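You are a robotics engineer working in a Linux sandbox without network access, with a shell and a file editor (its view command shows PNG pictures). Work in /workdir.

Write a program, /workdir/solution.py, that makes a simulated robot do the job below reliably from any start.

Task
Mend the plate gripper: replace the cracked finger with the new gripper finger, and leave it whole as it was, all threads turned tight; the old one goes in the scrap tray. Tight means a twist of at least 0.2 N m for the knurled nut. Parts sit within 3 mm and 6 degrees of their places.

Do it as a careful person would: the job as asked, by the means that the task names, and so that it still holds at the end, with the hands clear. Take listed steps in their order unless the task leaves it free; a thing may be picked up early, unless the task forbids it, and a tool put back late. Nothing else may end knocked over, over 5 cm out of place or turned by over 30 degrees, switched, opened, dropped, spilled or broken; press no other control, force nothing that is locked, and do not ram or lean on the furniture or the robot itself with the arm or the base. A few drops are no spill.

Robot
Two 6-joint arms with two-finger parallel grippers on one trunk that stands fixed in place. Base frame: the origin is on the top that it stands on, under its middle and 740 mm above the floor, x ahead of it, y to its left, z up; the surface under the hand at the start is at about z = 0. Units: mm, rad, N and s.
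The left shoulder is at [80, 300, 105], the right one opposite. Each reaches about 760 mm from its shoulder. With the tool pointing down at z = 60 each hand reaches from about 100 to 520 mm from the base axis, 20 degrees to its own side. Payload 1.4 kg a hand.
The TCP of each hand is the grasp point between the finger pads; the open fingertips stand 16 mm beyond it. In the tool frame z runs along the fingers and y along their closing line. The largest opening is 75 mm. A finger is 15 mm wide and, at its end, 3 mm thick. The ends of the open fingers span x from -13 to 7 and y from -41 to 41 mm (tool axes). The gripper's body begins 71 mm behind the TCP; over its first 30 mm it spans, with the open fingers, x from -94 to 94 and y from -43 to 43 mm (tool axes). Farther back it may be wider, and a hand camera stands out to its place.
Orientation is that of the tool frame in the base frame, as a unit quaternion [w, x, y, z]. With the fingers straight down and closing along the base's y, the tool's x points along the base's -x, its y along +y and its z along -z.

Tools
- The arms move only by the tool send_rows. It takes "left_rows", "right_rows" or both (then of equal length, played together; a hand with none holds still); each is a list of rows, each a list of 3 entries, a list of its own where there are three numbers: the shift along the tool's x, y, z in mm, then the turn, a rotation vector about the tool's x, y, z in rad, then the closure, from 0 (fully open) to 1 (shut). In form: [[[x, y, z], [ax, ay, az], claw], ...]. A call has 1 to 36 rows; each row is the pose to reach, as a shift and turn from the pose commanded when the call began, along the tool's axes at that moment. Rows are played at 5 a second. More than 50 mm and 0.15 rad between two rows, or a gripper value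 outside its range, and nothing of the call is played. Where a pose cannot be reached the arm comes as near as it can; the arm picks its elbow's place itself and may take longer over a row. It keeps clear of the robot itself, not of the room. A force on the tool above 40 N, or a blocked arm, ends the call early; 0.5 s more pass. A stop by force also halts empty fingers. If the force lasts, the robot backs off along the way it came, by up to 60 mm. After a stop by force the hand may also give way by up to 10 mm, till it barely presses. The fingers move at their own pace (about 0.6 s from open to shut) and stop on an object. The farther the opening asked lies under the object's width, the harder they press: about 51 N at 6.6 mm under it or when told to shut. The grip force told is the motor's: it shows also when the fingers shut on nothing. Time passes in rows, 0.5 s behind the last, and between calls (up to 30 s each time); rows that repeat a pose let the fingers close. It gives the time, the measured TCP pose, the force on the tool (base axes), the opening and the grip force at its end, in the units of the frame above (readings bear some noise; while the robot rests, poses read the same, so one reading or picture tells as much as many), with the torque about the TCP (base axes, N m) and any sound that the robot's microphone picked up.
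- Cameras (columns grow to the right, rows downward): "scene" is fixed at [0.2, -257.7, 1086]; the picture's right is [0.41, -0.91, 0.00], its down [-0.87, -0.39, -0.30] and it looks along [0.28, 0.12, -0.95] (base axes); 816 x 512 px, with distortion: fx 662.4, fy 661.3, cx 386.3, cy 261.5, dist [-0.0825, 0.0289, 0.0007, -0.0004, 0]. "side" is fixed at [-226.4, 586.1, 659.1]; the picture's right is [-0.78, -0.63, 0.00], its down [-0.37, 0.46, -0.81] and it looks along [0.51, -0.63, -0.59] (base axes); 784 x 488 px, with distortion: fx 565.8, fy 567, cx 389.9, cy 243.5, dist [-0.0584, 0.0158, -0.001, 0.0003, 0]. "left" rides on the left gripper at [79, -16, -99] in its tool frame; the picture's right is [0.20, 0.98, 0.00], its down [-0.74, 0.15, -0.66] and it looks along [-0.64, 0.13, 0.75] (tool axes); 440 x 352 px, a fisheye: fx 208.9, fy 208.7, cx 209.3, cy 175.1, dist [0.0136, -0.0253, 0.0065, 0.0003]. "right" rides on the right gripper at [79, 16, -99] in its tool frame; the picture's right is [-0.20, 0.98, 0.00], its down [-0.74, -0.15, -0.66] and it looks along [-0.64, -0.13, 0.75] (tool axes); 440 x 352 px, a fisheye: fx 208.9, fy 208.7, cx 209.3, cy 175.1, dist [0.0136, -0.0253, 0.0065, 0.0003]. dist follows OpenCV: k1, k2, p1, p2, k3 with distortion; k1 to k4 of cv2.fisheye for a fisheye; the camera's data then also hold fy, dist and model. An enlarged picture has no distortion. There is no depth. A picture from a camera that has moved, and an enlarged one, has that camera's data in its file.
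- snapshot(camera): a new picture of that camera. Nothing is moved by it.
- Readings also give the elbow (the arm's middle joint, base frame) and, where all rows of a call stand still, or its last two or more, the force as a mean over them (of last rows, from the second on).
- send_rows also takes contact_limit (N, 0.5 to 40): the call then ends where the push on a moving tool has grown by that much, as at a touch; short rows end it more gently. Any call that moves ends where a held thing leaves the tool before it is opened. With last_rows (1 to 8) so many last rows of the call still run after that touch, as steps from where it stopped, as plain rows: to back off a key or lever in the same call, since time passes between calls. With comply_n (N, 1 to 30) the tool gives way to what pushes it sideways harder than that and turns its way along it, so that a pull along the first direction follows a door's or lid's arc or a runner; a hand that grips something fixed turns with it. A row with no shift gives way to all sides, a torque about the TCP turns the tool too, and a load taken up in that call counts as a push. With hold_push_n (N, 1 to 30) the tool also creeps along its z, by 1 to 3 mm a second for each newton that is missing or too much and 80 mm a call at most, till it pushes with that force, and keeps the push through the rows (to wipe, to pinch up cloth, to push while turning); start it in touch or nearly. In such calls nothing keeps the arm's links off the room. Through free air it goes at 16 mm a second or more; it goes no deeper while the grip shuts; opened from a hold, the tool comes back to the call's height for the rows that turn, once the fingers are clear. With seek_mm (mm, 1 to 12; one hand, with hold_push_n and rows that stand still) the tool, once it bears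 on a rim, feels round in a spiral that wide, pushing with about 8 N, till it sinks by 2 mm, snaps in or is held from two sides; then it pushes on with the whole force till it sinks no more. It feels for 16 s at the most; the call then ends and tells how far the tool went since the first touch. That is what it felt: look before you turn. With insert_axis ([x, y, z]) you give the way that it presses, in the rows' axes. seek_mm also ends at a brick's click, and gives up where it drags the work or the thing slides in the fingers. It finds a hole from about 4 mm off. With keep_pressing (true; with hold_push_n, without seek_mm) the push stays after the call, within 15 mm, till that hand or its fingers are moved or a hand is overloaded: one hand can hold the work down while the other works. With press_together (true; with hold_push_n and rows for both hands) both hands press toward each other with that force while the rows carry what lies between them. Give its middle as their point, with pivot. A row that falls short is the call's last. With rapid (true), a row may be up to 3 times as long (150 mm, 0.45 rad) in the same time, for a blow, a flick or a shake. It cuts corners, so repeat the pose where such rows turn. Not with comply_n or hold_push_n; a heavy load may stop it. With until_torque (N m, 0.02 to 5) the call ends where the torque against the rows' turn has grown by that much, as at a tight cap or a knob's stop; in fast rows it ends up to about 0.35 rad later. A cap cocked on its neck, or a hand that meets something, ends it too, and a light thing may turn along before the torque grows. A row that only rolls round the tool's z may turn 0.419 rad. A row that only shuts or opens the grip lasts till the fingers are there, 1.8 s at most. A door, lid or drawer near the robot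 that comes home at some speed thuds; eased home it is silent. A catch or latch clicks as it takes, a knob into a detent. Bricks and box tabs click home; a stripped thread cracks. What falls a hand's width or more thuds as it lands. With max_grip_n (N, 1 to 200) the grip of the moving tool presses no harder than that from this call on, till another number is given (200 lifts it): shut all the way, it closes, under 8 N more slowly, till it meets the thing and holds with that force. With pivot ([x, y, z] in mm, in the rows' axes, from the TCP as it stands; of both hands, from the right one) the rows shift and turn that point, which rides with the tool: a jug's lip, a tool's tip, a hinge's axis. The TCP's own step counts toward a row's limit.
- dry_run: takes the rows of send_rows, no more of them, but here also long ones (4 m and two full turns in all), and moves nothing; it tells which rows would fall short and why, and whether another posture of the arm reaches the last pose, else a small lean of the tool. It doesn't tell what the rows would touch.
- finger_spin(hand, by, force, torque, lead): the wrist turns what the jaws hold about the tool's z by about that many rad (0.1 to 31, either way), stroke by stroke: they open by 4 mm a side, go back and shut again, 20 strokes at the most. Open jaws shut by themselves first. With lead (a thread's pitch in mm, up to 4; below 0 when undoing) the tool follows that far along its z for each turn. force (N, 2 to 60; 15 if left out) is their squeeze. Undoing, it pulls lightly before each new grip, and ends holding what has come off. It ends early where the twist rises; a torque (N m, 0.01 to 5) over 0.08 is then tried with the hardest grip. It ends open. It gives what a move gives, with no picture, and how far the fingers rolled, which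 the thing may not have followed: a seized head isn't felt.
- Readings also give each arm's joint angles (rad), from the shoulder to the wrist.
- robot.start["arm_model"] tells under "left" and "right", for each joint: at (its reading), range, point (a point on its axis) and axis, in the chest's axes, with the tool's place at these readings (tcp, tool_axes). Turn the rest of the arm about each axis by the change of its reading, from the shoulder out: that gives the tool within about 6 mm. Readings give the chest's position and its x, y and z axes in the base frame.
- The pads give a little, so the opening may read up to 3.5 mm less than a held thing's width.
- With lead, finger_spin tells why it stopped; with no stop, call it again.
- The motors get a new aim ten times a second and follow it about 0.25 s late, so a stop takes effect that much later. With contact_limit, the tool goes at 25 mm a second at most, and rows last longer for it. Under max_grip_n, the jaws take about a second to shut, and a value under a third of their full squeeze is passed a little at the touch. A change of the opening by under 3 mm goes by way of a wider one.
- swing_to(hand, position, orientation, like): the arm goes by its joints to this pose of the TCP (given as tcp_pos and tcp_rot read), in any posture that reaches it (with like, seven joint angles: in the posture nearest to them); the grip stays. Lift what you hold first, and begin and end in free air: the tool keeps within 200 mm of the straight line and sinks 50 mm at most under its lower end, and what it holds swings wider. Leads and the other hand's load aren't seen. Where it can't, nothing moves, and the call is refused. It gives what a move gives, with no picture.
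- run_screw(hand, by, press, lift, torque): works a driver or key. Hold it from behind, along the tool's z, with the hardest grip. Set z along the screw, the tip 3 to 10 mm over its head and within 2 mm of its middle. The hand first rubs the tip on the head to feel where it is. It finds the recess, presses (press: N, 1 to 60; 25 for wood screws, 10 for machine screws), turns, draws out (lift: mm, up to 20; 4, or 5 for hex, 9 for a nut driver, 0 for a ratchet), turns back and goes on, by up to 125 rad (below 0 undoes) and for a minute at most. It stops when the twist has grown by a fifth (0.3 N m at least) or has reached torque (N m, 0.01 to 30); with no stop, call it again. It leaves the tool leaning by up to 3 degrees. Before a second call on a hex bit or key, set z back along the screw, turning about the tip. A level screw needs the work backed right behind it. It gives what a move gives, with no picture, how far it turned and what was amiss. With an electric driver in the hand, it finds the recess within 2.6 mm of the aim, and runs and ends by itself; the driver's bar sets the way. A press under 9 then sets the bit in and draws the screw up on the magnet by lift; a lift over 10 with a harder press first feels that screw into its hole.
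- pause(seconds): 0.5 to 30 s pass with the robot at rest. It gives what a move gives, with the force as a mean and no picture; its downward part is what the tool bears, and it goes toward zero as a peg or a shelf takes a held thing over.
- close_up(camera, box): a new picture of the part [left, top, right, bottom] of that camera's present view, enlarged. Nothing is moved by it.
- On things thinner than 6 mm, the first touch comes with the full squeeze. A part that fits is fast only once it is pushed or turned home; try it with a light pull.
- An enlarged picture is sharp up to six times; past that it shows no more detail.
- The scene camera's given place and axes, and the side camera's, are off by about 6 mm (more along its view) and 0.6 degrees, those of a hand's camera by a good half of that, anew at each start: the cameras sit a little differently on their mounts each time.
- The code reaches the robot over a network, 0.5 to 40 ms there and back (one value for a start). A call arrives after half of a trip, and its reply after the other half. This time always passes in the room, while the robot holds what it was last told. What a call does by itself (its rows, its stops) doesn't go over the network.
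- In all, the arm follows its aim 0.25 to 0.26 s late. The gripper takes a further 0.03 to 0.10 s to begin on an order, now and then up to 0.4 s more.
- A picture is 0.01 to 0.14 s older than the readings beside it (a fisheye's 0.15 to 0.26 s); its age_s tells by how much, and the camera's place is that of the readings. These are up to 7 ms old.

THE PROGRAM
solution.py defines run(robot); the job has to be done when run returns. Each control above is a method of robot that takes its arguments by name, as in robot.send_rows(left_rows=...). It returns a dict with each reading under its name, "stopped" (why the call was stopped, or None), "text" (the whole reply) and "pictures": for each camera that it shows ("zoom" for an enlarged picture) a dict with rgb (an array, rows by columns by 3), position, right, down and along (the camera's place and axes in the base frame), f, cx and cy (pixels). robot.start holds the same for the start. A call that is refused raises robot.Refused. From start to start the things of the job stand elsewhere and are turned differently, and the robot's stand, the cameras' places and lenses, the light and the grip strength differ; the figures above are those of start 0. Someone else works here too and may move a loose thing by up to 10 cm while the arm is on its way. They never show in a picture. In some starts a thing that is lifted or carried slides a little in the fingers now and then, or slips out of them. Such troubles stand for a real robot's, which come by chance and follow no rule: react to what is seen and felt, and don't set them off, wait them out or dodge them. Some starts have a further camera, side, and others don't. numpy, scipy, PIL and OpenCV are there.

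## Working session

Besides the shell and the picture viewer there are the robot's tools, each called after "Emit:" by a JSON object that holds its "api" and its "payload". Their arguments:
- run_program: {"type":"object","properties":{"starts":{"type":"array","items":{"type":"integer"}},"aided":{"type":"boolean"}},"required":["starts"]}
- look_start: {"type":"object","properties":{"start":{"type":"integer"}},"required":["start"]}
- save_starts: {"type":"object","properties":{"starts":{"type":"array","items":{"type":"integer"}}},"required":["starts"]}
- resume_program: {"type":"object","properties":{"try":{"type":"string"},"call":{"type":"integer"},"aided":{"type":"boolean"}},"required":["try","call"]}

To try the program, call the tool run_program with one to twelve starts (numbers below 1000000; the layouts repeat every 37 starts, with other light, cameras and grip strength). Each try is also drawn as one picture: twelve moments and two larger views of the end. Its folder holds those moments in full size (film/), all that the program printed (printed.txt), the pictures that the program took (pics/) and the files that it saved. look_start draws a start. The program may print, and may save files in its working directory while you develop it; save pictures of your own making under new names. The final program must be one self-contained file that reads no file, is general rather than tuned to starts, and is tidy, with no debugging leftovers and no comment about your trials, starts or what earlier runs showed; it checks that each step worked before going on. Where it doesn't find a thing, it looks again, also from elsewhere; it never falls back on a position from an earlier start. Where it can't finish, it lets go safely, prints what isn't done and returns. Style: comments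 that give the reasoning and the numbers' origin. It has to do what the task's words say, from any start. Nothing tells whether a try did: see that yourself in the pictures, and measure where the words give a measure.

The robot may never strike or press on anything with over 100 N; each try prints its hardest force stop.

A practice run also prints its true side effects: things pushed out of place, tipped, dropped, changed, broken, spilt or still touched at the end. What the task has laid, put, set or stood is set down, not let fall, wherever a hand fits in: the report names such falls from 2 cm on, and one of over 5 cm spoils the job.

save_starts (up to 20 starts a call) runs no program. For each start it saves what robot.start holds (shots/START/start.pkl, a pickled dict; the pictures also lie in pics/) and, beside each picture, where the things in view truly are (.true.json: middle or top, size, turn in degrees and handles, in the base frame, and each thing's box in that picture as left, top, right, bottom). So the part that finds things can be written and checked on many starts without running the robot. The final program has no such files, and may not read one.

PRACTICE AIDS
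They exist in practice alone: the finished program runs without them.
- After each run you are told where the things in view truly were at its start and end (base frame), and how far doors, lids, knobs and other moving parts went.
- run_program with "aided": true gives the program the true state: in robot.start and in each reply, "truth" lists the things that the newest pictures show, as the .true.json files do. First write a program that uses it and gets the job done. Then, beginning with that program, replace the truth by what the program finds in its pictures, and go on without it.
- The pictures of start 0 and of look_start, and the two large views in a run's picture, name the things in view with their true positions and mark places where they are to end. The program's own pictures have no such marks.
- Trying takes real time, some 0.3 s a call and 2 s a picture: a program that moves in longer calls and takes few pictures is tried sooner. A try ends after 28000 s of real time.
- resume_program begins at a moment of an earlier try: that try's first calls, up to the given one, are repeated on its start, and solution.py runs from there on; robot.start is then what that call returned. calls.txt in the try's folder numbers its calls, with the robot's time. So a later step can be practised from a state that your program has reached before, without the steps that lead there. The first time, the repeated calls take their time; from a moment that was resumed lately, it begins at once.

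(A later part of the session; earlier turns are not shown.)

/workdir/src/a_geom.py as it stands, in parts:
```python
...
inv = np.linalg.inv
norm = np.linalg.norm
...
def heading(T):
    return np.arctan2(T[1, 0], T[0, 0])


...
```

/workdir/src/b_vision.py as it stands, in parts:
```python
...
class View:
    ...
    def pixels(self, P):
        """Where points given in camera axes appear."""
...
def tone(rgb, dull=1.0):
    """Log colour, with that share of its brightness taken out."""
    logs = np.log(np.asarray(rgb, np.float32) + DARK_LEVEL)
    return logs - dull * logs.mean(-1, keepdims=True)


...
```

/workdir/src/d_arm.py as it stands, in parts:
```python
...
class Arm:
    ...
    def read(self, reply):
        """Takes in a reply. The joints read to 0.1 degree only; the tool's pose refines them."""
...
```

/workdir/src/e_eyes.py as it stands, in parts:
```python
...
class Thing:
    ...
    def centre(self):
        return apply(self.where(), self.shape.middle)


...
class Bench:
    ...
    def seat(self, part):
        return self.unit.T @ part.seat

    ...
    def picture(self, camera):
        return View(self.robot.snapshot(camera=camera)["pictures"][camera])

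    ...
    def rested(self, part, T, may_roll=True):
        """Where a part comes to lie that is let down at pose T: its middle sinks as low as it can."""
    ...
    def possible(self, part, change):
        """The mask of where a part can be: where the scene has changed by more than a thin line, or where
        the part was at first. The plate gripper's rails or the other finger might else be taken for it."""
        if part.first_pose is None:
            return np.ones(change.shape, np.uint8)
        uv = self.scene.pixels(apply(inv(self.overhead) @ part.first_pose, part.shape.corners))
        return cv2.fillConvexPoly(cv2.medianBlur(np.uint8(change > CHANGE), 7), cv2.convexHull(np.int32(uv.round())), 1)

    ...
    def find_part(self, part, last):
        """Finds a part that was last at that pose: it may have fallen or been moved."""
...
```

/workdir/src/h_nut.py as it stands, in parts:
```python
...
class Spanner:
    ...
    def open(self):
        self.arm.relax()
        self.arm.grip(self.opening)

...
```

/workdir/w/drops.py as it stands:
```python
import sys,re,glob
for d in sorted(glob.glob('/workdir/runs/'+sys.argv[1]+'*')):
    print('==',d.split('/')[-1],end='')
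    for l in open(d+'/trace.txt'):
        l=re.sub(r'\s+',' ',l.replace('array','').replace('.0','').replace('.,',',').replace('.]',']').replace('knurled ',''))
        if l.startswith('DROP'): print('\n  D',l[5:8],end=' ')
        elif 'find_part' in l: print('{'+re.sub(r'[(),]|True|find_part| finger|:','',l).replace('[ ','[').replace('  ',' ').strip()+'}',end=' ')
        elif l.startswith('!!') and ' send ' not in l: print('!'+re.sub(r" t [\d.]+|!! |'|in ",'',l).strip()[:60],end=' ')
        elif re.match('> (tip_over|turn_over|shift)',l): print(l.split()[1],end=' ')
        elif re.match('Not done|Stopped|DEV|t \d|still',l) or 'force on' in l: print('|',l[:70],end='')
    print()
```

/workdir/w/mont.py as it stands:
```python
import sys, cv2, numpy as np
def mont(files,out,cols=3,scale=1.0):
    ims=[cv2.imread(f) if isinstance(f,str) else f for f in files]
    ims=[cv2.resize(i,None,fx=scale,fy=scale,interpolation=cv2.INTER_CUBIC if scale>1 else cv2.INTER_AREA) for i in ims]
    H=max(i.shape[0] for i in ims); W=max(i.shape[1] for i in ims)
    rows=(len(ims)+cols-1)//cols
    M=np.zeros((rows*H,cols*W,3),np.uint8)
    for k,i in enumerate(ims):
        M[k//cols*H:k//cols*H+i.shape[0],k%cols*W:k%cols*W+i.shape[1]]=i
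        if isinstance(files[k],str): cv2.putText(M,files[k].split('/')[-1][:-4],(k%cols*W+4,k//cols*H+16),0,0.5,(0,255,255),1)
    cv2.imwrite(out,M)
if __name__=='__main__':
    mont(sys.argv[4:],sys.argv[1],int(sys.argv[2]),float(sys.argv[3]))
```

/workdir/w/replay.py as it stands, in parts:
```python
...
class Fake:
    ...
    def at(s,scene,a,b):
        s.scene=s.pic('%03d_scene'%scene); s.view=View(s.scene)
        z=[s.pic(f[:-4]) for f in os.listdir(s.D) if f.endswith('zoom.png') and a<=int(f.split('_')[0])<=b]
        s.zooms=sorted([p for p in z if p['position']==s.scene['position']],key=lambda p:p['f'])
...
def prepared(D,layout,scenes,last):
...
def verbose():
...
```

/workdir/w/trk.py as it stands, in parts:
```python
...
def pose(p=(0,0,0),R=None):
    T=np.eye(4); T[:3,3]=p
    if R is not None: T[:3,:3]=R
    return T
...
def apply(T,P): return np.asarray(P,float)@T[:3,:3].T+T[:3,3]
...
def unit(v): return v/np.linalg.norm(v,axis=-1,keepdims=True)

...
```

```bash
cd /workdir && cat src/h_nut.py src/i_job.py; ls runs | tail -12; python3 w/drops.py 058
```

```text
# ---------------------------------------------------------------- turning a nut

PITCH = 1.0      # of the thread
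THREAD = 6.2     # how far above its seat the nut comes free
FIRMNESS = 0.65  # once it is seated, its twist grows by up to that many N m a rad


class Spanner:
    """A hand at work on a nut. It turns it in strokes about the stud, between the yaws low and high.
    The TCP lies off the wrist's axis, so all joints take part, and the camera keeps them centred."""

    def __init__(self, handler, nut):
        self.handler, self.nut, self.seat = handler, nut, handler.seat(nut)
        self.width = nut.width(downward((0, 0, NUT_GRIP)))
        self.opening = self.width + JAW_ROOM
        self.friction = 0.0  # the twist that the joints alone show in a stroke
        arms = sorted(handler.arms, key=lambda arm: arm.distance(self.seat[:3, 3]))
        strokes = [(arm,) + self.widest_stroke(arm) for arm in arms]
        self.arm, self.low, self.high = max(strokes, key=lambda stroke: round(stroke[2] - stroke[1]))
        if self.high - self.low < 0.8:
            raise Trouble("no hand can turn the %s" % nut.name)
        self.strokes = int(2 * np.pi * (THREAD + 3) / PITCH / (self.high - self.low - 0.15))  # three turns to spare

    def at(self, yaw, above=0.0):
        """The tool's pose on the nut, or so far above that."""
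        return self.seat @ downward((0, 0, NUT_GRIP + self.nut.unscrewed + above), yaw)

    def widest_stroke(self, arm):
        runs, bearing = [[]], arm.bearing(self.seat[:3, 3])
        lean = 0.035 * np.r_[0, 0, 0, np.sin(bearing), -np.cos(bearing), 0]  # so much does no harm, and adds reach
        for yaw in bearing - heading(self.seat) + np.arange(-2, 2, 0.1):
            tools = [moved(self.seat @ downward((0, 0, NUT_GRIP + height), yaw), lean) for height in (0, 12)]
            if all(self.handler.clear(arm, tool, self.opening, self.nut) for tool in tools):
                runs[-1].append(yaw)
            else:
                runs.append([])
        run = max(runs, key=len) or [0]
        return run[0], run[-1]

    def yaw(self):
        middle = (self.low + self.high) / 2
        return middle + wrapped(heading(inv(self.seat) @ self.arm.tool()) - np.pi - middle)

    def approach(self, *yaws):
        """Looks from above at each of the yaws, as the arm's errors differ there, and goes down at the last."""
        self.handler.use(self.arm)
        self.arm.grip(self.opening)
        for yaw in yaws:
            self.handler.travel(self.arm, self.at(yaw, HOVER - 5))
            self.handler.expect(self.arm)
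        self.handler.expect(self.arm, self.nut)
        for above in (HOVER - 8, 0):  # first straight above it, so that no jaw comes down on its top
            self.arm.go(self.at(yaws[-1], above), 40)
        self.handler.look(self.arm)

    def swing(self, end, above=0.0, pace=0.125):
        """Turns the hand to a yaw, by pace a row; gives how far it came."""
        start = self.yaw()
        yaws = np.linspace(start, end, int(abs(end - start) / pace) + 2)[1:]
        self.arm.follow(self.arm.through([self.at(yaw, above) for yaw in yaws]), rapid=pace > ROW[1])
        return self.yaw() - start

    def check_grip(self):
        if abs(self.arm.opening - self.width) > PAD_GIVE:  # the jaws have missed the nut or slipped off it
            self.leave()
            raise Lost()

    def close(self):
        self.arm.grip(0)
        self.check_grip()

    def turn_nut(self, end, above, pace=0.125):
        turned = self.swing(end, above, pace)
        self.nut.turned += turned
        self.nut.unscrewed = np.clip(self.nut.unscrewed + PITCH * turned / (2 * np.pi), 0, THREAD)
        self.nut.T = raised(self.seat, self.nut.unscrewed)
        self.check_grip()

    def open(self):
        self.arm.relax()
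        self.arm.grip(self.opening)

    def return_to(self, yaw, count):
        """Lets go and swings back for the next stroke, higher, since a fast hand strays and the clamp
        is close below. Every fourth time the camera checks the centring."""
        self.open()
        self.swing(yaw, 6, pace=0.3)
        if count % 4 == 3:
            self.handler.look(self.arm)
        self.arm.go(self.at(yaw), 40)

    def leave(self):
        self.open()
        self.arm.go(self.at(self.yaw(), HOVER))

    def undo(self):
        """Turns the nut off its thread, and ends holding it above the stud."""
        arm, nut = self.arm, self.nut
        self.approach(self.high, self.low)
        for count in range(self.strokes):
            self.close()
            before = arm.height()
            grip = downward((0, 0, before - NUT_SEAT - nut.unscrewed), self.low)

            def rises(yaw, pull):
                """Aimed that much too high, the hand pulls lightly. On its thread the nut gives by under 1.5 mm."""
                self.turn_nut(yaw, pull, pace=0.2)
                return arm.height() - before > 0.7 * pull

            # Once it is free it may jam if it is turned on, so near the thread's end it is tried first.
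            if nut.unscrewed > THREAD - 0.6 and rises(self.low, 9) or rises(self.high, 4) and rises(self.high, 9):
                nut.T, nut.unscrewed = arm.tool() @ inv(grip), THREAD
                return self.handler.take(arm, nut, grip)
            self.return_to(self.low, count)
        raise Trouble("the nut doesn't come off")

    def feel(self, yaw, above=0.0):
        """Turns the nut on to a yaw; gives the twist with which it then resists."""
        self.turn_nut(yaw, above)
        return self.friction - self.arm.torque

    def tighten(self, twist, most):
        """One stroke of at most so many rad, till the nut resists with that twist; gives the twist that it came to.
        The twist is read at rest, between steps too short to pass 0.6 N m, where the jaws slip off."""
        # The open hand turns a little first, so that the joints' friction shows as it will in the stroke.
        self.swing(self.high - 0.15)
        self.friction, end = self.arm.torque, max(self.yaw() - most, self.low)
        self.close()
        felt = twist
        for _ in range(15):
            slack = 2 * np.pi * max(self.nut.unscrewed / PITCH - 1, 0)  # it can't seat before the last turn
            give = 0.1 * max(felt, 0)  # of the wrist
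            goal = self.yaw() - slack - 0.06 - (twist - felt) / FIRMNESS
            felt = self.feel(max(goal, end) - give, -4 if slack else 0)  # pressing lightly, so that the thread takes
            if felt >= twist or goal <= end:
                break
        return felt

    def do_up(self, twist):
        """Turns the nut on till it resists with that twist, and does so again at a new grip."""
        self.approach(self.low, self.high)
        felt = 0.0
        for count in range(self.strokes + 2):
            before, felt = felt, self.tighten(twist, np.inf)
            if min(before, felt) >= twist:
                return True
            self.return_to(self.high, count)
        return False


# ---------------------------------------------------------------- the job

TIGHT = 0.2  # N m, from the task


class Job(Handler):
    """Works out each next step from where the things are, so that it can carry on after a mishap."""

    def __init__(self, robot):
        super().__init__(robot)
        self.fitted = []  # the parts that were put on, and seen to sit right
        self.tight = []   # the nuts whose twist was measured
        self.tried_other = self.inspected = False

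    def scrapped(self):
        if self.tray.T is None or self.old.T is None or self.old.holder:
            return False
        corners = apply(inv(self.tray.T) @ self.old.T, self.old.shape.corners)
        return (np.abs(corners) < [95, 55, 32]).all()

    def undo_nut(self):
        spanner = Spanner(self, self.nut)
        spanner.undo()
        spanner.arm.go(raised(spanner.arm.tool(), self.lift_off(self.nut.where()) + 3), 30)
        self.look(spanner.arm, self.nut)

    def scrap(self):
        places = [flat(0, 0, TRAY_FLOOR, yaw + aside) @ self.old.stance()
                  for aside in (0, 0.25, -0.25) for yaw in (0, np.pi)]
        arm, goal = self.bring(self.old, [self.tray.T @ place for place in places], FLOAT)
        place = inv(self.tray.T) @ goal
        self.travel(arm, raised(goal @ inv(self.old.T), 50))
        self.expect(arm, self.tray)
        self.lay(arm, self.old, self.tray.T @ place)

    def put_on(self, part):
        if part.stance() is not part.stances[0]:
            return self.right(part)
        yaws = np.arange(12) * np.pi / 6 if part is self.nut else [0]
        arm, seat = self.bring(part, [self.seat(part) @ flat(0, 0, 0, yaw) for yaw in yaws], 0)
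        if not self.insert(arm, part, seat):
            return self.set_aside(part)  # to take it afresh
        self.let_go(arm)
        part.T = raised(seat, THREAD * (part is self.nut))
        arm.go(raised(arm.tool(), HOVER))
        self.expect(arm, part)
        if self.seated(part, THREAD * (part is self.nut)):
            self.fitted.append(part)

    def do_up_nut(self):
        spanner = Spanner(self, self.nut)
        tight = spanner.do_up(TIGHT + 0.18)  # the joints' friction varies by 0.1 N m
        spanner.leave()
        self.expect(spanner.arm, self.nut)
        if tight and self.seated(self.nut):
            self.tight.append(self.nut)
        else:  # it has jammed or hasn't taken, and comes off again
            self.fitted.remove(self.nut)

    def check_other_nut(self):
        """All threads are to end tight. This one is turned by less than the 30 degrees that count as a change."""
        spanner = Spanner(self, self.other_nut)
        spanner.approach(spanner.high)
        most = max(0.4 + self.other_nut.turned, 0.06)  # what is left of 0.4 rad, if the jaws have slipped off before
        # A reading at rest may sag to half of the true twist. Then the wrist is wound up again, by 0.05 rad,
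        # which makes 0.4 N m and turns the nut by about a degree.
        again = (spanner.feel(spanner.yaw() - 0.05) for _ in range(3))
        if spanner.tighten(TIGHT + 0.15, most) > TIGHT or any(twist > TIGHT for twist in again):
            self.tight.append(self.other_nut)
        self.tried_other = True
        spanner.leave()

    def step(self):
        """Does the next thing; tells whether there was one."""
        in_the_way = [part for part in (self.nut, self.clamp) if not self.on_table(part)]
        to_fit = [part for part in (self.new, self.clamp, self.nut) if part not in self.fitted]
        if self.nut in to_fit and not self.nut.holder and self.on_stud(self.nut.T):
            self.undo_nut()
        elif not self.scrapped():
            self.set_aside(in_the_way[0]) if in_the_way else self.scrap()
        elif to_fit:
            self.put_on(to_fit[0])
        elif self.nut not in self.tight:
            self.do_up_nut()
        elif not self.tried_other:
            self.check_other_nut()
        elif not self.inspected:
            self.review()
            self.inspected = True
        else:
            return False
        return True

    def work(self):
        self.survey()
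        troubles, mishap = [], False
        for _ in range(40):  # the job has ten steps; the rest is for mishaps
            try:
                if mishap:
                    self.review()
                    self.fitted = [part for part in self.fitted if self.on_stud(part.T)]
                mishap = False
                if not self.step():
                    return
            except Lost as lost:
                self.missing.update(lost.args)
                mishap = True
            except (Trouble, self.robot.Refused) as trouble:  # a thing may not be where it was thought to be
                troubles, mishap = troubles + [trouble], True
                if len(troubles) > 3:
                    raise
        raise Trouble("too much went wrong")

    def stand_down(self):
        """Sets down what is still held, else just where it is, and takes the hands out of the way."""
        for arm in self.arms:
            with suppress(Trouble, Lost):
                if arm.load:
                    self.set_aside(arm.load)
            if arm.load:
                arm.go(self.rested(arm.load, arm.load.where()) @ inv(arm.load.T), 30)
                self.let_go(arm)
                arm.go(backed(arm.tool(), HOVER))
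            self.park(arm)

    def undone(self):
        checks = [(self.scrapped(), "the cracked finger is not in the tray")]
        checks += [(part in self.fitted, "the %s is not fitted" % part.name) for part in (self.new, self.clamp)]
        checks += [(nut in self.tight, "the %s is not known to be tight" % nut.name)
                   for nut in (self.nut, self.other_nut)]
        return [text for done, text in checks if not done]


def run(robot):
    job = Job(robot)
    for stage in (job.work, job.stand_down):
        try:
            stage()
        except Exception as trouble:  # whatever it is, the hands still have to let go safely
            print("Stopped:", trouble)
    print("Not done: " + "; ".join(job.undone()) if job.undone() else "The plate gripper is mended.")
057_start1054
057_start1055
057_start1056
057_start1057
058_start1024
058_start1030
058_start1039
058_start1043
058_start1047
058_start1050
058_start1053
058_start1057
== 058_start1024
  D nut {nut  [486 -312 11] [-14 15 -78] [476 -313 14] 166 90} !Trouble [no hand gets at the nut] plan plan {nut False False [476 -313 14] 166 90} !Trouble [no hand gets at the nut] plan plan {nut  [486 -312 11] [15 15 101] [476 -313 14] 166 90} shift !Trouble [no hand gets at the nut] shift shift {nut False False [476 -313 14] 166 90} !Trouble [no hand gets at the nut] plan plan | Stopped: no hand gets at the nut | Not done: scrapped False new False | t 214.5 
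== 058_start1030
  D nut {nut  [451 -127 9] [78 -160 -1] [460 -141 9] 107 180} !Trouble [no hand gets at the nut] plan plan {nut  [450 -128 9] [-1 1 2] [460 -141 9] 107 180} !Trouble [no hand gets at the nut] plan plan shift !Trouble [no hand gets at the nut] shift shift !Trouble [no hand gets at the nut] plan plan | Stopped: no hand gets at the nut | Not done: scrapped False new False | t 228.7 
== 058_start1039
  D nut {nut  [527 170 11] [7 -20 -131] [534 173 11] 20 168} 
  D cla {clamp  [399 37 20] [27 111 113] [406 38 19] 63 90} !Trouble [no hand gets at the clamp] plan plan !Trouble [no hand gets at the clamp] plan plan shift !Trouble [no hand gets at the clamp] shift shift !Trouble [no hand gets at the clamp] plan plan | Stopped: no hand gets at the clamp | Not done: scrapped False new False | t 309.9 
== 058_start1043
  D nut {nut False False [240 -86 14] -32 90} {nut False False [240 -86 14] -32 90} {nut False False [240 -86 14] -32 90} !Trouble [the nut was not found] review look_for {nut False False [240 -86 14] -32 90} {nut False False [240 -86 14] -32 90} {nut False False [240 -86 14] -32 90} !Trouble [the nut was not found] review look_for {nut False False [240 -86 14] -32 90} {nut False False [240 -86 14] -32 90} {nut False False [240 -86 14] -32 90} !Trouble [the nut was not found] review look_for {nut False False [240 -86 14] -32 90} {nut False False [240 -86 14] -32 90} {nut False False [240 -86 14] -32 90} !Trouble [the nut was not found] review look_for | Stopped: the nut was not found | Not done: scrapped False new False | t 450.3 
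== 058_start1047
  D nut {nut  [206 -166 9] [4 -0 130] [205 -168 9] -111 180} 
  D cla {clamp  [263 -93 5] [0 0 23] [261 -95 5] 113 180} 
  D cra {cracked  [230 65 54] [-25 -11 9] [234 65 40] -78 23} !Lost [] pick reach_for 
  D cra {cracked  [266 158 4] [-180 -0 -1] [264 157 6] 90 180} !Trouble [no hand gets at the cracked finger] plan plan !Trouble [no hand gets at the cracked finger] plan plan shift !Trouble [no hand gets at the cracked finger] shift shift !Trouble [no hand gets at the cracked finger] plan plan | Stopped: no hand gets at the cracked finger | Not done: scrapped False new False | t 377.4 
== 058_start1050
  D nut {nut  [353 -330 9] [-0 0 -74] [359 -336 9] 130 0} 
  D cla {clamp  [326 -241 5] [1 -0 -77] [332 -247 5] 13 180} 
  D cra {cracked  [253 -57 36] [-1 5 -0] [259 -63 37] -91 5} 
  D cra {cracked  [252 -43 36] [-0 5 -14] [259 -49 38] -104 5} 
  D new {new  [225 -161 16] [3 -9 -5] [230 -167 18] -95 11} | Not done: scrapped True new True | t 494 
== 058_start1053
  D nut {nut  [294 -172 9] [1 1 78] [311 -165 9] 3 180} 
  D cla {clamp  [234 -185 7] [-4 3 76] [307 -108 52] -90 0} 
  D cra {cracked  [397 151 5] [0 0 -81] [257 -108 42] -90 0} 
  D cra {cracked  [385 137 4] [112 -140 -1] [257 -108 42] -90 0} {new  [241 -232 20] [1 0 18] [246 -232 23] -72 0} | Not done: scrapped True new True | t 586.6 
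== 058_start1057
  D nut {nut False False [218 -42 65] -90 0} {nut False False [218 -42 65] -90 0} {nut False False [218 -42 65] -90 0} !Trouble [the nut was not found] review look_for {nut False False [218 -42 65] -90 0} {nut False False [218 -42 65] -90 0} {nut False False [218 -42 65] -90 0} !Trouble [the nut was not found] review look_for {nut False False [218 -42 65] -90 0} {nut False False [218 -42 65] -90 0} {nut False False [218 -42 65] -90 0} !Trouble [the nut was not found] review look_for {nut False False [218 -42 65] -90 0} {nut False False [218 -42 65] -90 0} {nut False False [218 -42 65] -90 0} !Trouble [the nut was not found] review look_for | Stopped: the nut was not found | Not done: scrapped False new False | t 413.4 /workdir/w/drops.py:10: SyntaxWarning: invalid escape sequence '\d'
  elif re.match('Not done|Stopped|DEV|t \d|still',l) or 'force on' in l: print('|',l[:70],end='')
```

```bash
cd /workdir && ls runs/058_start1043 && ls runs/058_start1043/pics | grep png | tr '\n' ' ' | head -c 3000; echo; ls runs/058_start1024/pics | grep scene.png | tr '\n' ' '; cat w/off.py; df -h /workdir | tail -1
```

```text
cal.pkl
calls.txt
film
film.png
fit001.jpg
fit002.jpg
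fit003.jpg
fit004.jpg
fit005.jpg
fit006.jpg
fit007.jpg
fit008.jpg
fit009.jpg
fit010.jpg
fit011.jpg
fit012.jpg
fit013.jpg
fit014.jpg
fit015.jpg
fit016.jpg
fit017.jpg
fit018.jpg
fit019.jpg
fit020.jpg
fit021.jpg
fit022.jpg
fit023.jpg
fit024.jpg
fit025.jpg
fit026.jpg
fit027.jpg
fit028.jpg
fit029.jpg
fit030.jpg
fit031.jpg
fit032.jpg
fit033.jpg
fit034.jpg
fit035.jpg
fit036.jpg
fit037.jpg
fit038.jpg
fit039.jpg
fit040.jpg
fit041.jpg
fit042.jpg
fit043.jpg
fit044.jpg
fit045.jpg
fit046.jpg
fit047.jpg
fit048.jpg
fit049.jpg
fit050.jpg
fit051.jpg
fit052.jpg
fit053.jpg
fit054.jpg
fit055.jpg
fit056.jpg
fit057.jpg
fit058.jpg
fit059.jpg
fit060.jpg
fit061.jpg
fit062.jpg
fit063.jpg
fit064.jpg
fit065.jpg
fit066.jpg
fit067.jpg
fit068.jpg
fit069.jpg
fit070.jpg
fit071.jpg
fit072.jpg
fit073.jpg
fit074.jpg
fit075.jpg
fit076.jpg
fit077.jpg
fit078.jpg
fit079.jpg
fit080.jpg
fit081.jpg
fit082.jpg
fit083.jpg
fit084.jpg
fit085.jpg
fit086.jpg
fit087.jpg
fit088.jpg
fit089.jpg
fit090.jpg
fit091.jpg
fit092.jpg
fit093.jpg
fit094.jpg
fit095.jpg
fit096.jpg
fit097.jpg
fit098.jpg
fit099.jpg
fit100.jpg
fit101.jpg
fit102.jpg
fit103.jpg
fit104.jpg
fit105.jpg
fit106.jpg
fit107.jpg
fit108.jpg
fit109.jpg
fit110.jpg
fit111.jpg
fit112.jpg
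fit113.jpg
fit114.jpg
fit115.jpg
fit116.jpg
fit117.jpg
fit118.jpg
fit119.jpg
fit120.jpg
fit121.jpg
fit122.jpg
fit123.jpg
fit124.jpg
fit125.jpg
fit126.jpg
fit127.jpg
fit128.jpg
fit129.jpg
fit130.jpg
fit131.jpg
fit132.jpg
fit133.jpg
fit134.jpg
fit135.jpg
fit136.jpg
fit137.jpg
fit138.jpg
fit139.jpg
fit140.jpg
fit141.jpg
fit142.jpg
fit143.jpg
fit144.jpg
fit145.jpg
fit146.jpg
fit147.jpg
fit148.jpg
fit149.jpg
fit150.jpg
fit151.jpg
fit152.jpg
fit153.jpg
fit154.jpg
fit155.jpg
fit156.jpg
fit157.jpg
fit158.jpg
fit159.jpg
fit160.jpg
fit161.jpg
fit162.jpg
fit163.jpg
fit164.jpg
fit165.jpg
fit166.jpg
fit167.jpg
fit168.jpg
fit169.jpg
fit170.jpg
fit171.jpg
fit172.jpg
fit173.jpg
fit174.jpg
fit175.jpg
fit176.jpg
fit177.jpg
fit178.jpg
fit179.jpg
fit180.jpg
fit181.jpg
fit182.jpg
fit183.jpg
fit184.jpg
fit185.jpg
fit186.jpg
fit187.jpg
fit188.jpg
fit189.jpg
fit190.jpg
fit191.jpg
fit192.jpg
fit193.jpg
fit194.jpg
fit195.jpg
fit196.jpg
fit197.jpg
fit198.jpg
fit199.jpg
fit200.jpg
fit201.jpg
fit202.jpg
fit203.jpg
fit204.jpg
fit205.jpg
fit206.jpg
fit207.jpg
fit208.jpg
fit209.jpg
fit210.jpg
fit211.jpg
fit212.jpg
fit213.jpg
fit214.jpg
fit215.jpg
fit216.jpg
fit217.jpg
fit218.jpg
fit219.jpg
fit220.jpg
fit221.jpg
fit222.jpg
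fit223.jpg
fit224.jpg
fit225.jpg
fit226.jpg
fit227.jpg
fit228.jpg
fit229.jpg
fit230.jpg
fit231.jpg
fit232.jpg
fit233.jpg
fit234.jpg
fit235.jpg
fit236.jpg
fit237.jpg
fit238.jpg
fit239.jpg
fit240.jpg
fit241.jpg
fit242.jpg
fit243.jpg
fit244.jpg
fit245.jpg
fit246.jpg
fit247.jpg
fit248.jpg
fit249.jpg
fit250.jpg
fit251.jpg
fit252.jpg
fit253.jpg
fit254.jpg
fit255.jpg
fit256.jpg
fit257.jpg
fit258.jpg
fit259.jpg
fit260.jpg
fit261.jpg
fit262.jpg
fit263.jpg
fit264.jpg
fit265.jpg
fit266.jpg
fit267.jpg
fit268.jpg
fit269.jpg
fit270.jpg
fit271.jpg
fit272.jpg
fit273.jpg
fit274.jpg
fit275.jpg
fit276.jpg
fit277.jpg
fit278.jpg
fit279.jpg
fit280.jpg
fit281.jpg
fit282.jpg
fit283.jpg
fit284.jpg
fit285.jpg
fit286.jpg
fit287.jpg
fit288.jpg
fit289.jpg
fit290.jpg
fit291.jpg
fit292.jpg
fit293.jpg
fit294.jpg
fit295.jpg
fit296.jpg
fit297.jpg
fit298.jpg
fit299.jpg
fit300.jpg
fit301.jpg
fit302.jpg
fit303.jpg
fit304.jpg
fit305.jpg
fit306.jpg
fit308.jpg
fit309.jpg
fit310.jpg
fit311.jpg
fit312.jpg
fit313.jpg
fit314.jpg
fit315.jpg
fit316.jpg
fit317.jpg
fit318.jpg
fit319.jpg
fit320.jpg
fit321.jpg
fit322.jpg
fit323.jpg
fit324.jpg
fit325.jpg
fit326.jpg
fit327.jpg
fit328.jpg
fit329.jpg
fit330.jpg
log.pkl
pics
printed.txt
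solution.py
trace.txt
000_left.png 000_right.png 000_scene.png 000_side.png 006_scene.png 007_zoom.png 008_scene.png 009_zoom.png 013_scene.png 014_zoom.png 015_scene.png 016_zoom.png 017_zoom.png 018_scene.png 019_zoom.png 023_right.png 028_right.png 033_right.png 035_zoom.png 036_right.png 041_right.png 077_right.png 110_right.png 140_zoom.png 141_right.png 148_zoom.png 149_zoom.png 150_zoom.png 151_scene.png 152_zoom.png 153_zoom.png 154_zoom.png 155_zoom.png 156_zoom.png 157_zoom.png 158_zoom.png 159_zoom.png 160_zoom.png 161_zoom.png 162_zoom.png 163_zoom.png 164_zoom.png 165_zoom.png 166_zoom.png 167_zoom.png 168_zoom.png 169_zoom.png 170_zoom.png 171_zoom.png 172_zoom.png 173_zoom.png 174_zoom.png 175_zoom.png 176_zoom.png 177_zoom.png 181_scene.png 182_zoom.png 183_zoom.png 184_zoom.png 185_zoom.png 186_zoom.png 187_zoom.png 188_zoom.png 189_zoom.png 190_zoom.png 191_zoom.png 192_zoom.png 193_zoom.png 194_zoom.png 195_zoom.png 196_zoom.png 197_zoom.png 198_zoom.png 199_zoom.png 200_zoom.png 201_zoom.png 202_zoom.png 203_zoom.png 204_zoom.png 205_zoom.png 209_scene.png 210_zoom.png 211_zoom.png 212_zoom.png 213_zoom.png 214_zoom.png 215_zoom.png 216_zoom.png 217_zoom.png 218_zoom.png 219_zoom.png 220_zoom.png 221_zoom.png 222_zoom.png 223_zoom.png 224_zoom.png 225_zoom.png 226_zoom.png 227_zoom.png 228_zoom.png 229_zoom.png 230_zoom.png 231_zoom.png 232_zoom.png 233_zoom.png 237_zoom.png 238_zoom.png 239_zoom.png 240_scene.png 241_zoom.png 242_zoom.png 243_zoom.png 244_zoom.png 245_zoom.png 246_zoom.png 247_zoom.png 248_zoom.png 249_zoom.png 250_zoom.png 251_zoom.png 252_zoom.png 253_zoom.png 254_zoom.png 255_zoom.png 256_zoom.png 257_zoom.png 258_zoom.png 259_zoom.png 260_zoom.png 261_zoom.png 262_zoom.png 263_zoom.png 264_zoom.png 265_zoom.png 266_zoom.png 270_scene.png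 271_zoom.png 272_zoom.png 273_zoom.png 274_zoom.png 275_zoom.png 276_zoom.png 277_zoom.png 278_zoom.png 279_zoom.png 280_zoom.png 281_zoom.png 282_zoom.png 283_zoom.png 284_zoom.png 285_zoom.png 286_zoom.png 287_zoom.png 288_zoom.png 289_zoom.png 290_zoom.png 291_zoom.png 292_zoom.png 293_zoom.png 294_zoom.png 295_zoom.png 296_zoom.png 300_scene.png 301_zoom.png 302_zoom.png 303_zoom.png 304_zoom.png 305_zoom.png 306_zoom.png 307_zoom.png 308_zoom.png 309_zoom.png 310_zoom.png 311_zoom.png 312_zoom.png 313_zoom.png 314_zoom.png 315_zoom.png 316_zoom.png 317_zoom.png 318_zoom.png 319_zoom.png 320_zoom.png 321_zoom.png 322_zoom.png 323_zoom.png 324_zoom.png 328_zoom.png 329_zoom.png 330_zoom.png 331_scene.png 332_zoom.png 333_zoom.png 334_zoom.png 335_zoom.png 336_zoom.png 337_zoom.png 338_zoom.png 339_zoom.png 340_zoom.png 341_zoom.png 342_zoom.png 343_zoom.png 344_zoom.png 345_zoom.png 346_zoom.png 347_zoom.png 348_zoom.png 349_zoom.png 350_zoom.png 351_zoom.png 352_zoom.png 353_zoom.png 354_zoom.png 355_zoom.png 356_zoom.png 357_zoom.png 360_scene.png 361_zoom.png 362_zoom.png 363_zoom.png 364_zoom.png 365_zoom.png 366_zoom.png 367_zoom.png 368_zoom.png 369_zoom.png 370_zoom.png 371_zoom.png 
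000_scene.png 006_scene.png 008_scene.png 013_scene.png 015_scene.png 018_scene.png 133_scene.png 161_scene.png 191_scene.png 223_scene.png import glob,pickle,sys,json
sys.path.insert(0,'/workdir/w')
for f in sorted(glob.glob('/workdir/src/[a-z]_*.py')): exec(open(f).read())
np.set_printoptions(linewidth=200,suppress=True,precision=2)
from mont import mont
def log(run): return pickle.load(open(f'/workdir/runs/{run}/log.pkl','rb'))
def view_of(L,i): return View(list(L[i][2]['pictures'].values())[0])
def draw(view,pts,scale=2,im=None,col=(0,255,0),r=12):
    if im is None: im=cv2.resize(view.rgb[...,::-1],None,fx=scale,fy=scale,interpolation=cv2.INTER_CUBIC)
    for p in view.pixels(pts):
        if abs(p).max()<5000: cv2.circle(im,tuple(np.round(((p+.5)*scale-.5)*16).astype(int)),r,col,-1,cv2.LINE_AA,4)
    return im
def overlay(fit,scale=2):
    ims=[];k=0
    for o in fit.outlines:
        P=apply(fit.T,o.points); g=fit.good[k:k+len(P)]; k+=len(P)
        ims.append(draw(o.view,P[~g],scale,draw(o.view,P[g],scale),(255,0,255)))
    return ims
def shot(s):
    st=pickle.load(open(f'/workdir/shots/{s}/start.pkl','rb'))
    return st
/dev/vda        252G  8.2G   74G  10% /
```

```bash
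cd /workdir && mkdir -p w/keep/1043 w/keep/1024 && for n in 1043 1024; do for f in runs/058_start$n/pics/*; do b=$(basename $f); k=$((10#${b%%_*})); if [ $k -le 235 ]; then cp $f w/keep/$n/; fi; done; done
cat > w/t68.py <<'E'
exec(open('/workdir/w/replay.py').read())
r,j=prepared('/workdir/w/keep/1043',1043%37,18,17)
print('unit',j.unit.T[:3,3],np.degrees(heading(j.unit.T)))
r.at(151,148,177); verbose()
view=j.picture('scene'); change = norm(tone(view.rgb, 0) - tone(j.first_scene.rgb, 0), axis=-1); mask=j.possible(j.nut,change)
u,v=view.pixels(apply(inv(j.overhead),[[240,-86,14]]))[0].astype(int)
crop=lambda a:cv2.resize(a[v-50:v+50,u-60:u+60],None,fx=4,fy=4,interpolation=cv2.INTER_CUBIC)
cv2.imwrite('w/a.png',np.hstack([crop(j.first_scene.rgb[...,::-1]),crop(view.rgb[...,::-1]),crop(np.dstack([np.uint8(np.clip(change*600,0,255))]*2+[mask*255]))]))
L=pose([0,20,60])@j.seat(j.nut); j.nut.T=j.rested(j.nut,L); t=time.time()
print(j.find_part(j.nut,L),j.nut.centre(),time.time()-t)
E
python3 w/t68.py; grep -n -i "nut\|unit\|plate" runs/058_start1043/trace.txt | head
```

```text
2:   fit001 [6] hunt plate gripper 0.75/353 d [0. 0. 0.] [0. 0. 0.]
7:> undo_nut  t=32.4
15:   fit011 [31] measure knurled nut 0.73/74 d [-0.  -0.   0.7] [-0.4  0.8 -0. ]
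39:   fit016 [118] measure knurled nut 0.71/65 d [ 1.  -1.  -0.2] [ 0.1 -0.1  0. ]
40:> set_aside knurled nut t=228.4
41:  plan knurled nut  10.00: ('right', 'final', array([ 300., -100.,    0.]), 0, 'grip', array([-1. ,  1. , 18.8, -1.4, -2.8,  0. ]))
42:> lay right knurled nut  t=228.4
43:DROP knurled nut from [274. -66. 105.]
44:!! Lost ['knurled nut'] in lay send t 235.5
49:   fit020 [128] hunt knurled nut 0.14/4 d [0. 0. 0.] [0. 0. 0.]Traceback (most recent call last):
  File "/workdir/w/t68.py", line 2, in <module>
    r,j=prepared('/workdir/w/keep/1043',1043%37,18,17)
        ~~~~~~~~^^^^^^^^^^^^^^^^^^^^^^^^^^^^^^^^^^^^^^
  File "<string>", line 26, in prepared
  File "<string>", line 7, in __init__
  File "<string>", line 20, in shot
FileNotFoundError: [Errno 2] No such file or directory: '/workdir/shots/7/start.pkl'
```

View /workdir/w/a.png

```text
The path /workdir/w/a.png does not exist. Please provide a valid path.
```

```bash
cd /workdir && ls shots | tr '\n' ' '; sed -i 's/1043%37/14/' w/t68.py; python3 w/t68.py
```

```text
0 1 10 11 12 13 14 15 16 17 18 19 2 20 21 22 23 24 25 26 27 28 29 3 30 31 32 33 34 35 36 4 5 6 8 9 True True True True
unit [251.87 -11.58   0.  ] -0.15642413868647903
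   confirm None
 clues [(252, 8, 126), (257, -17, 57), (265, -4, 37), (264, -22, 37), (229, 10, 19), (280, -3, 19), (242, -31, 19), (208, -43, 0), (226, -91, 0), (104, -291, 0), (60, -270, 0), (53, -298, 0)]
 hunt [252.   8.  47.] -> [258.   4.  56.] head 180 roll -0 slope -0 share 0.55/24 hued 1
   confirm None
   confirm None
 hunt [257. -17.  64.] -> [259. -27.  72.] head -103 roll 0 slope -0 share 0.53/28 hued 1
   confirm None
   confirm None
 hunt [265.  -4.  55.] -> [252. -12.  63.] head -180 roll -0 slope -0 share 0.53/32 hued 0
   confirm None
   confirm None
 hunt [264. -22.  54.] -> [252. -12.  62.] head -128 roll 0 slope -0 share 0.46/27 hued 0
   confirm None
   confirm None
 hunt [229.  10.  46.] -> [239.   4.  55.] head -51 roll -0 slope 0 share 0.23/12 hued 1
 hunt [280.  -3.  46.] -> [266.  -2.  55.] head 52 roll 0 slope 0 share 0.40/19 hued 1
   confirm None
   confirm None
 hunt [242. -31.  48.] -> [258. -27.  56.] head -0 roll -0 slope 0 share 0.62/32 hued 1
   confirm None
   confirm None
 hunt [208. -43.   6.] -> [209. -65.  19.] head -29 roll 90 slope -0 share 0.12/7 hued 1
 hunt [226. -91.   0.] -> [225. -86.   9.] head -154 roll -180 slope 0 share 0.63/19 hued 1
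   confirm None
   confirm None
 hunt [ 104. -291.    0.] -> [  93. -314.   13.] head -84 roll 90 slope -0 share 0.14/10 hued 1
 hunt [  60. -270.    0.] -> [  53. -285.   13.] head -169 roll 90 slope 0 share 0.23/18 hued 1
 hunt [  53. -298.    0.] -> [  48. -307.   13.] head -170 roll 90 slope -0 share 0.70/14 hued 1
   confirm None
   confirm None
False [251.87   8.42  55.63] 18.679524660110474
```

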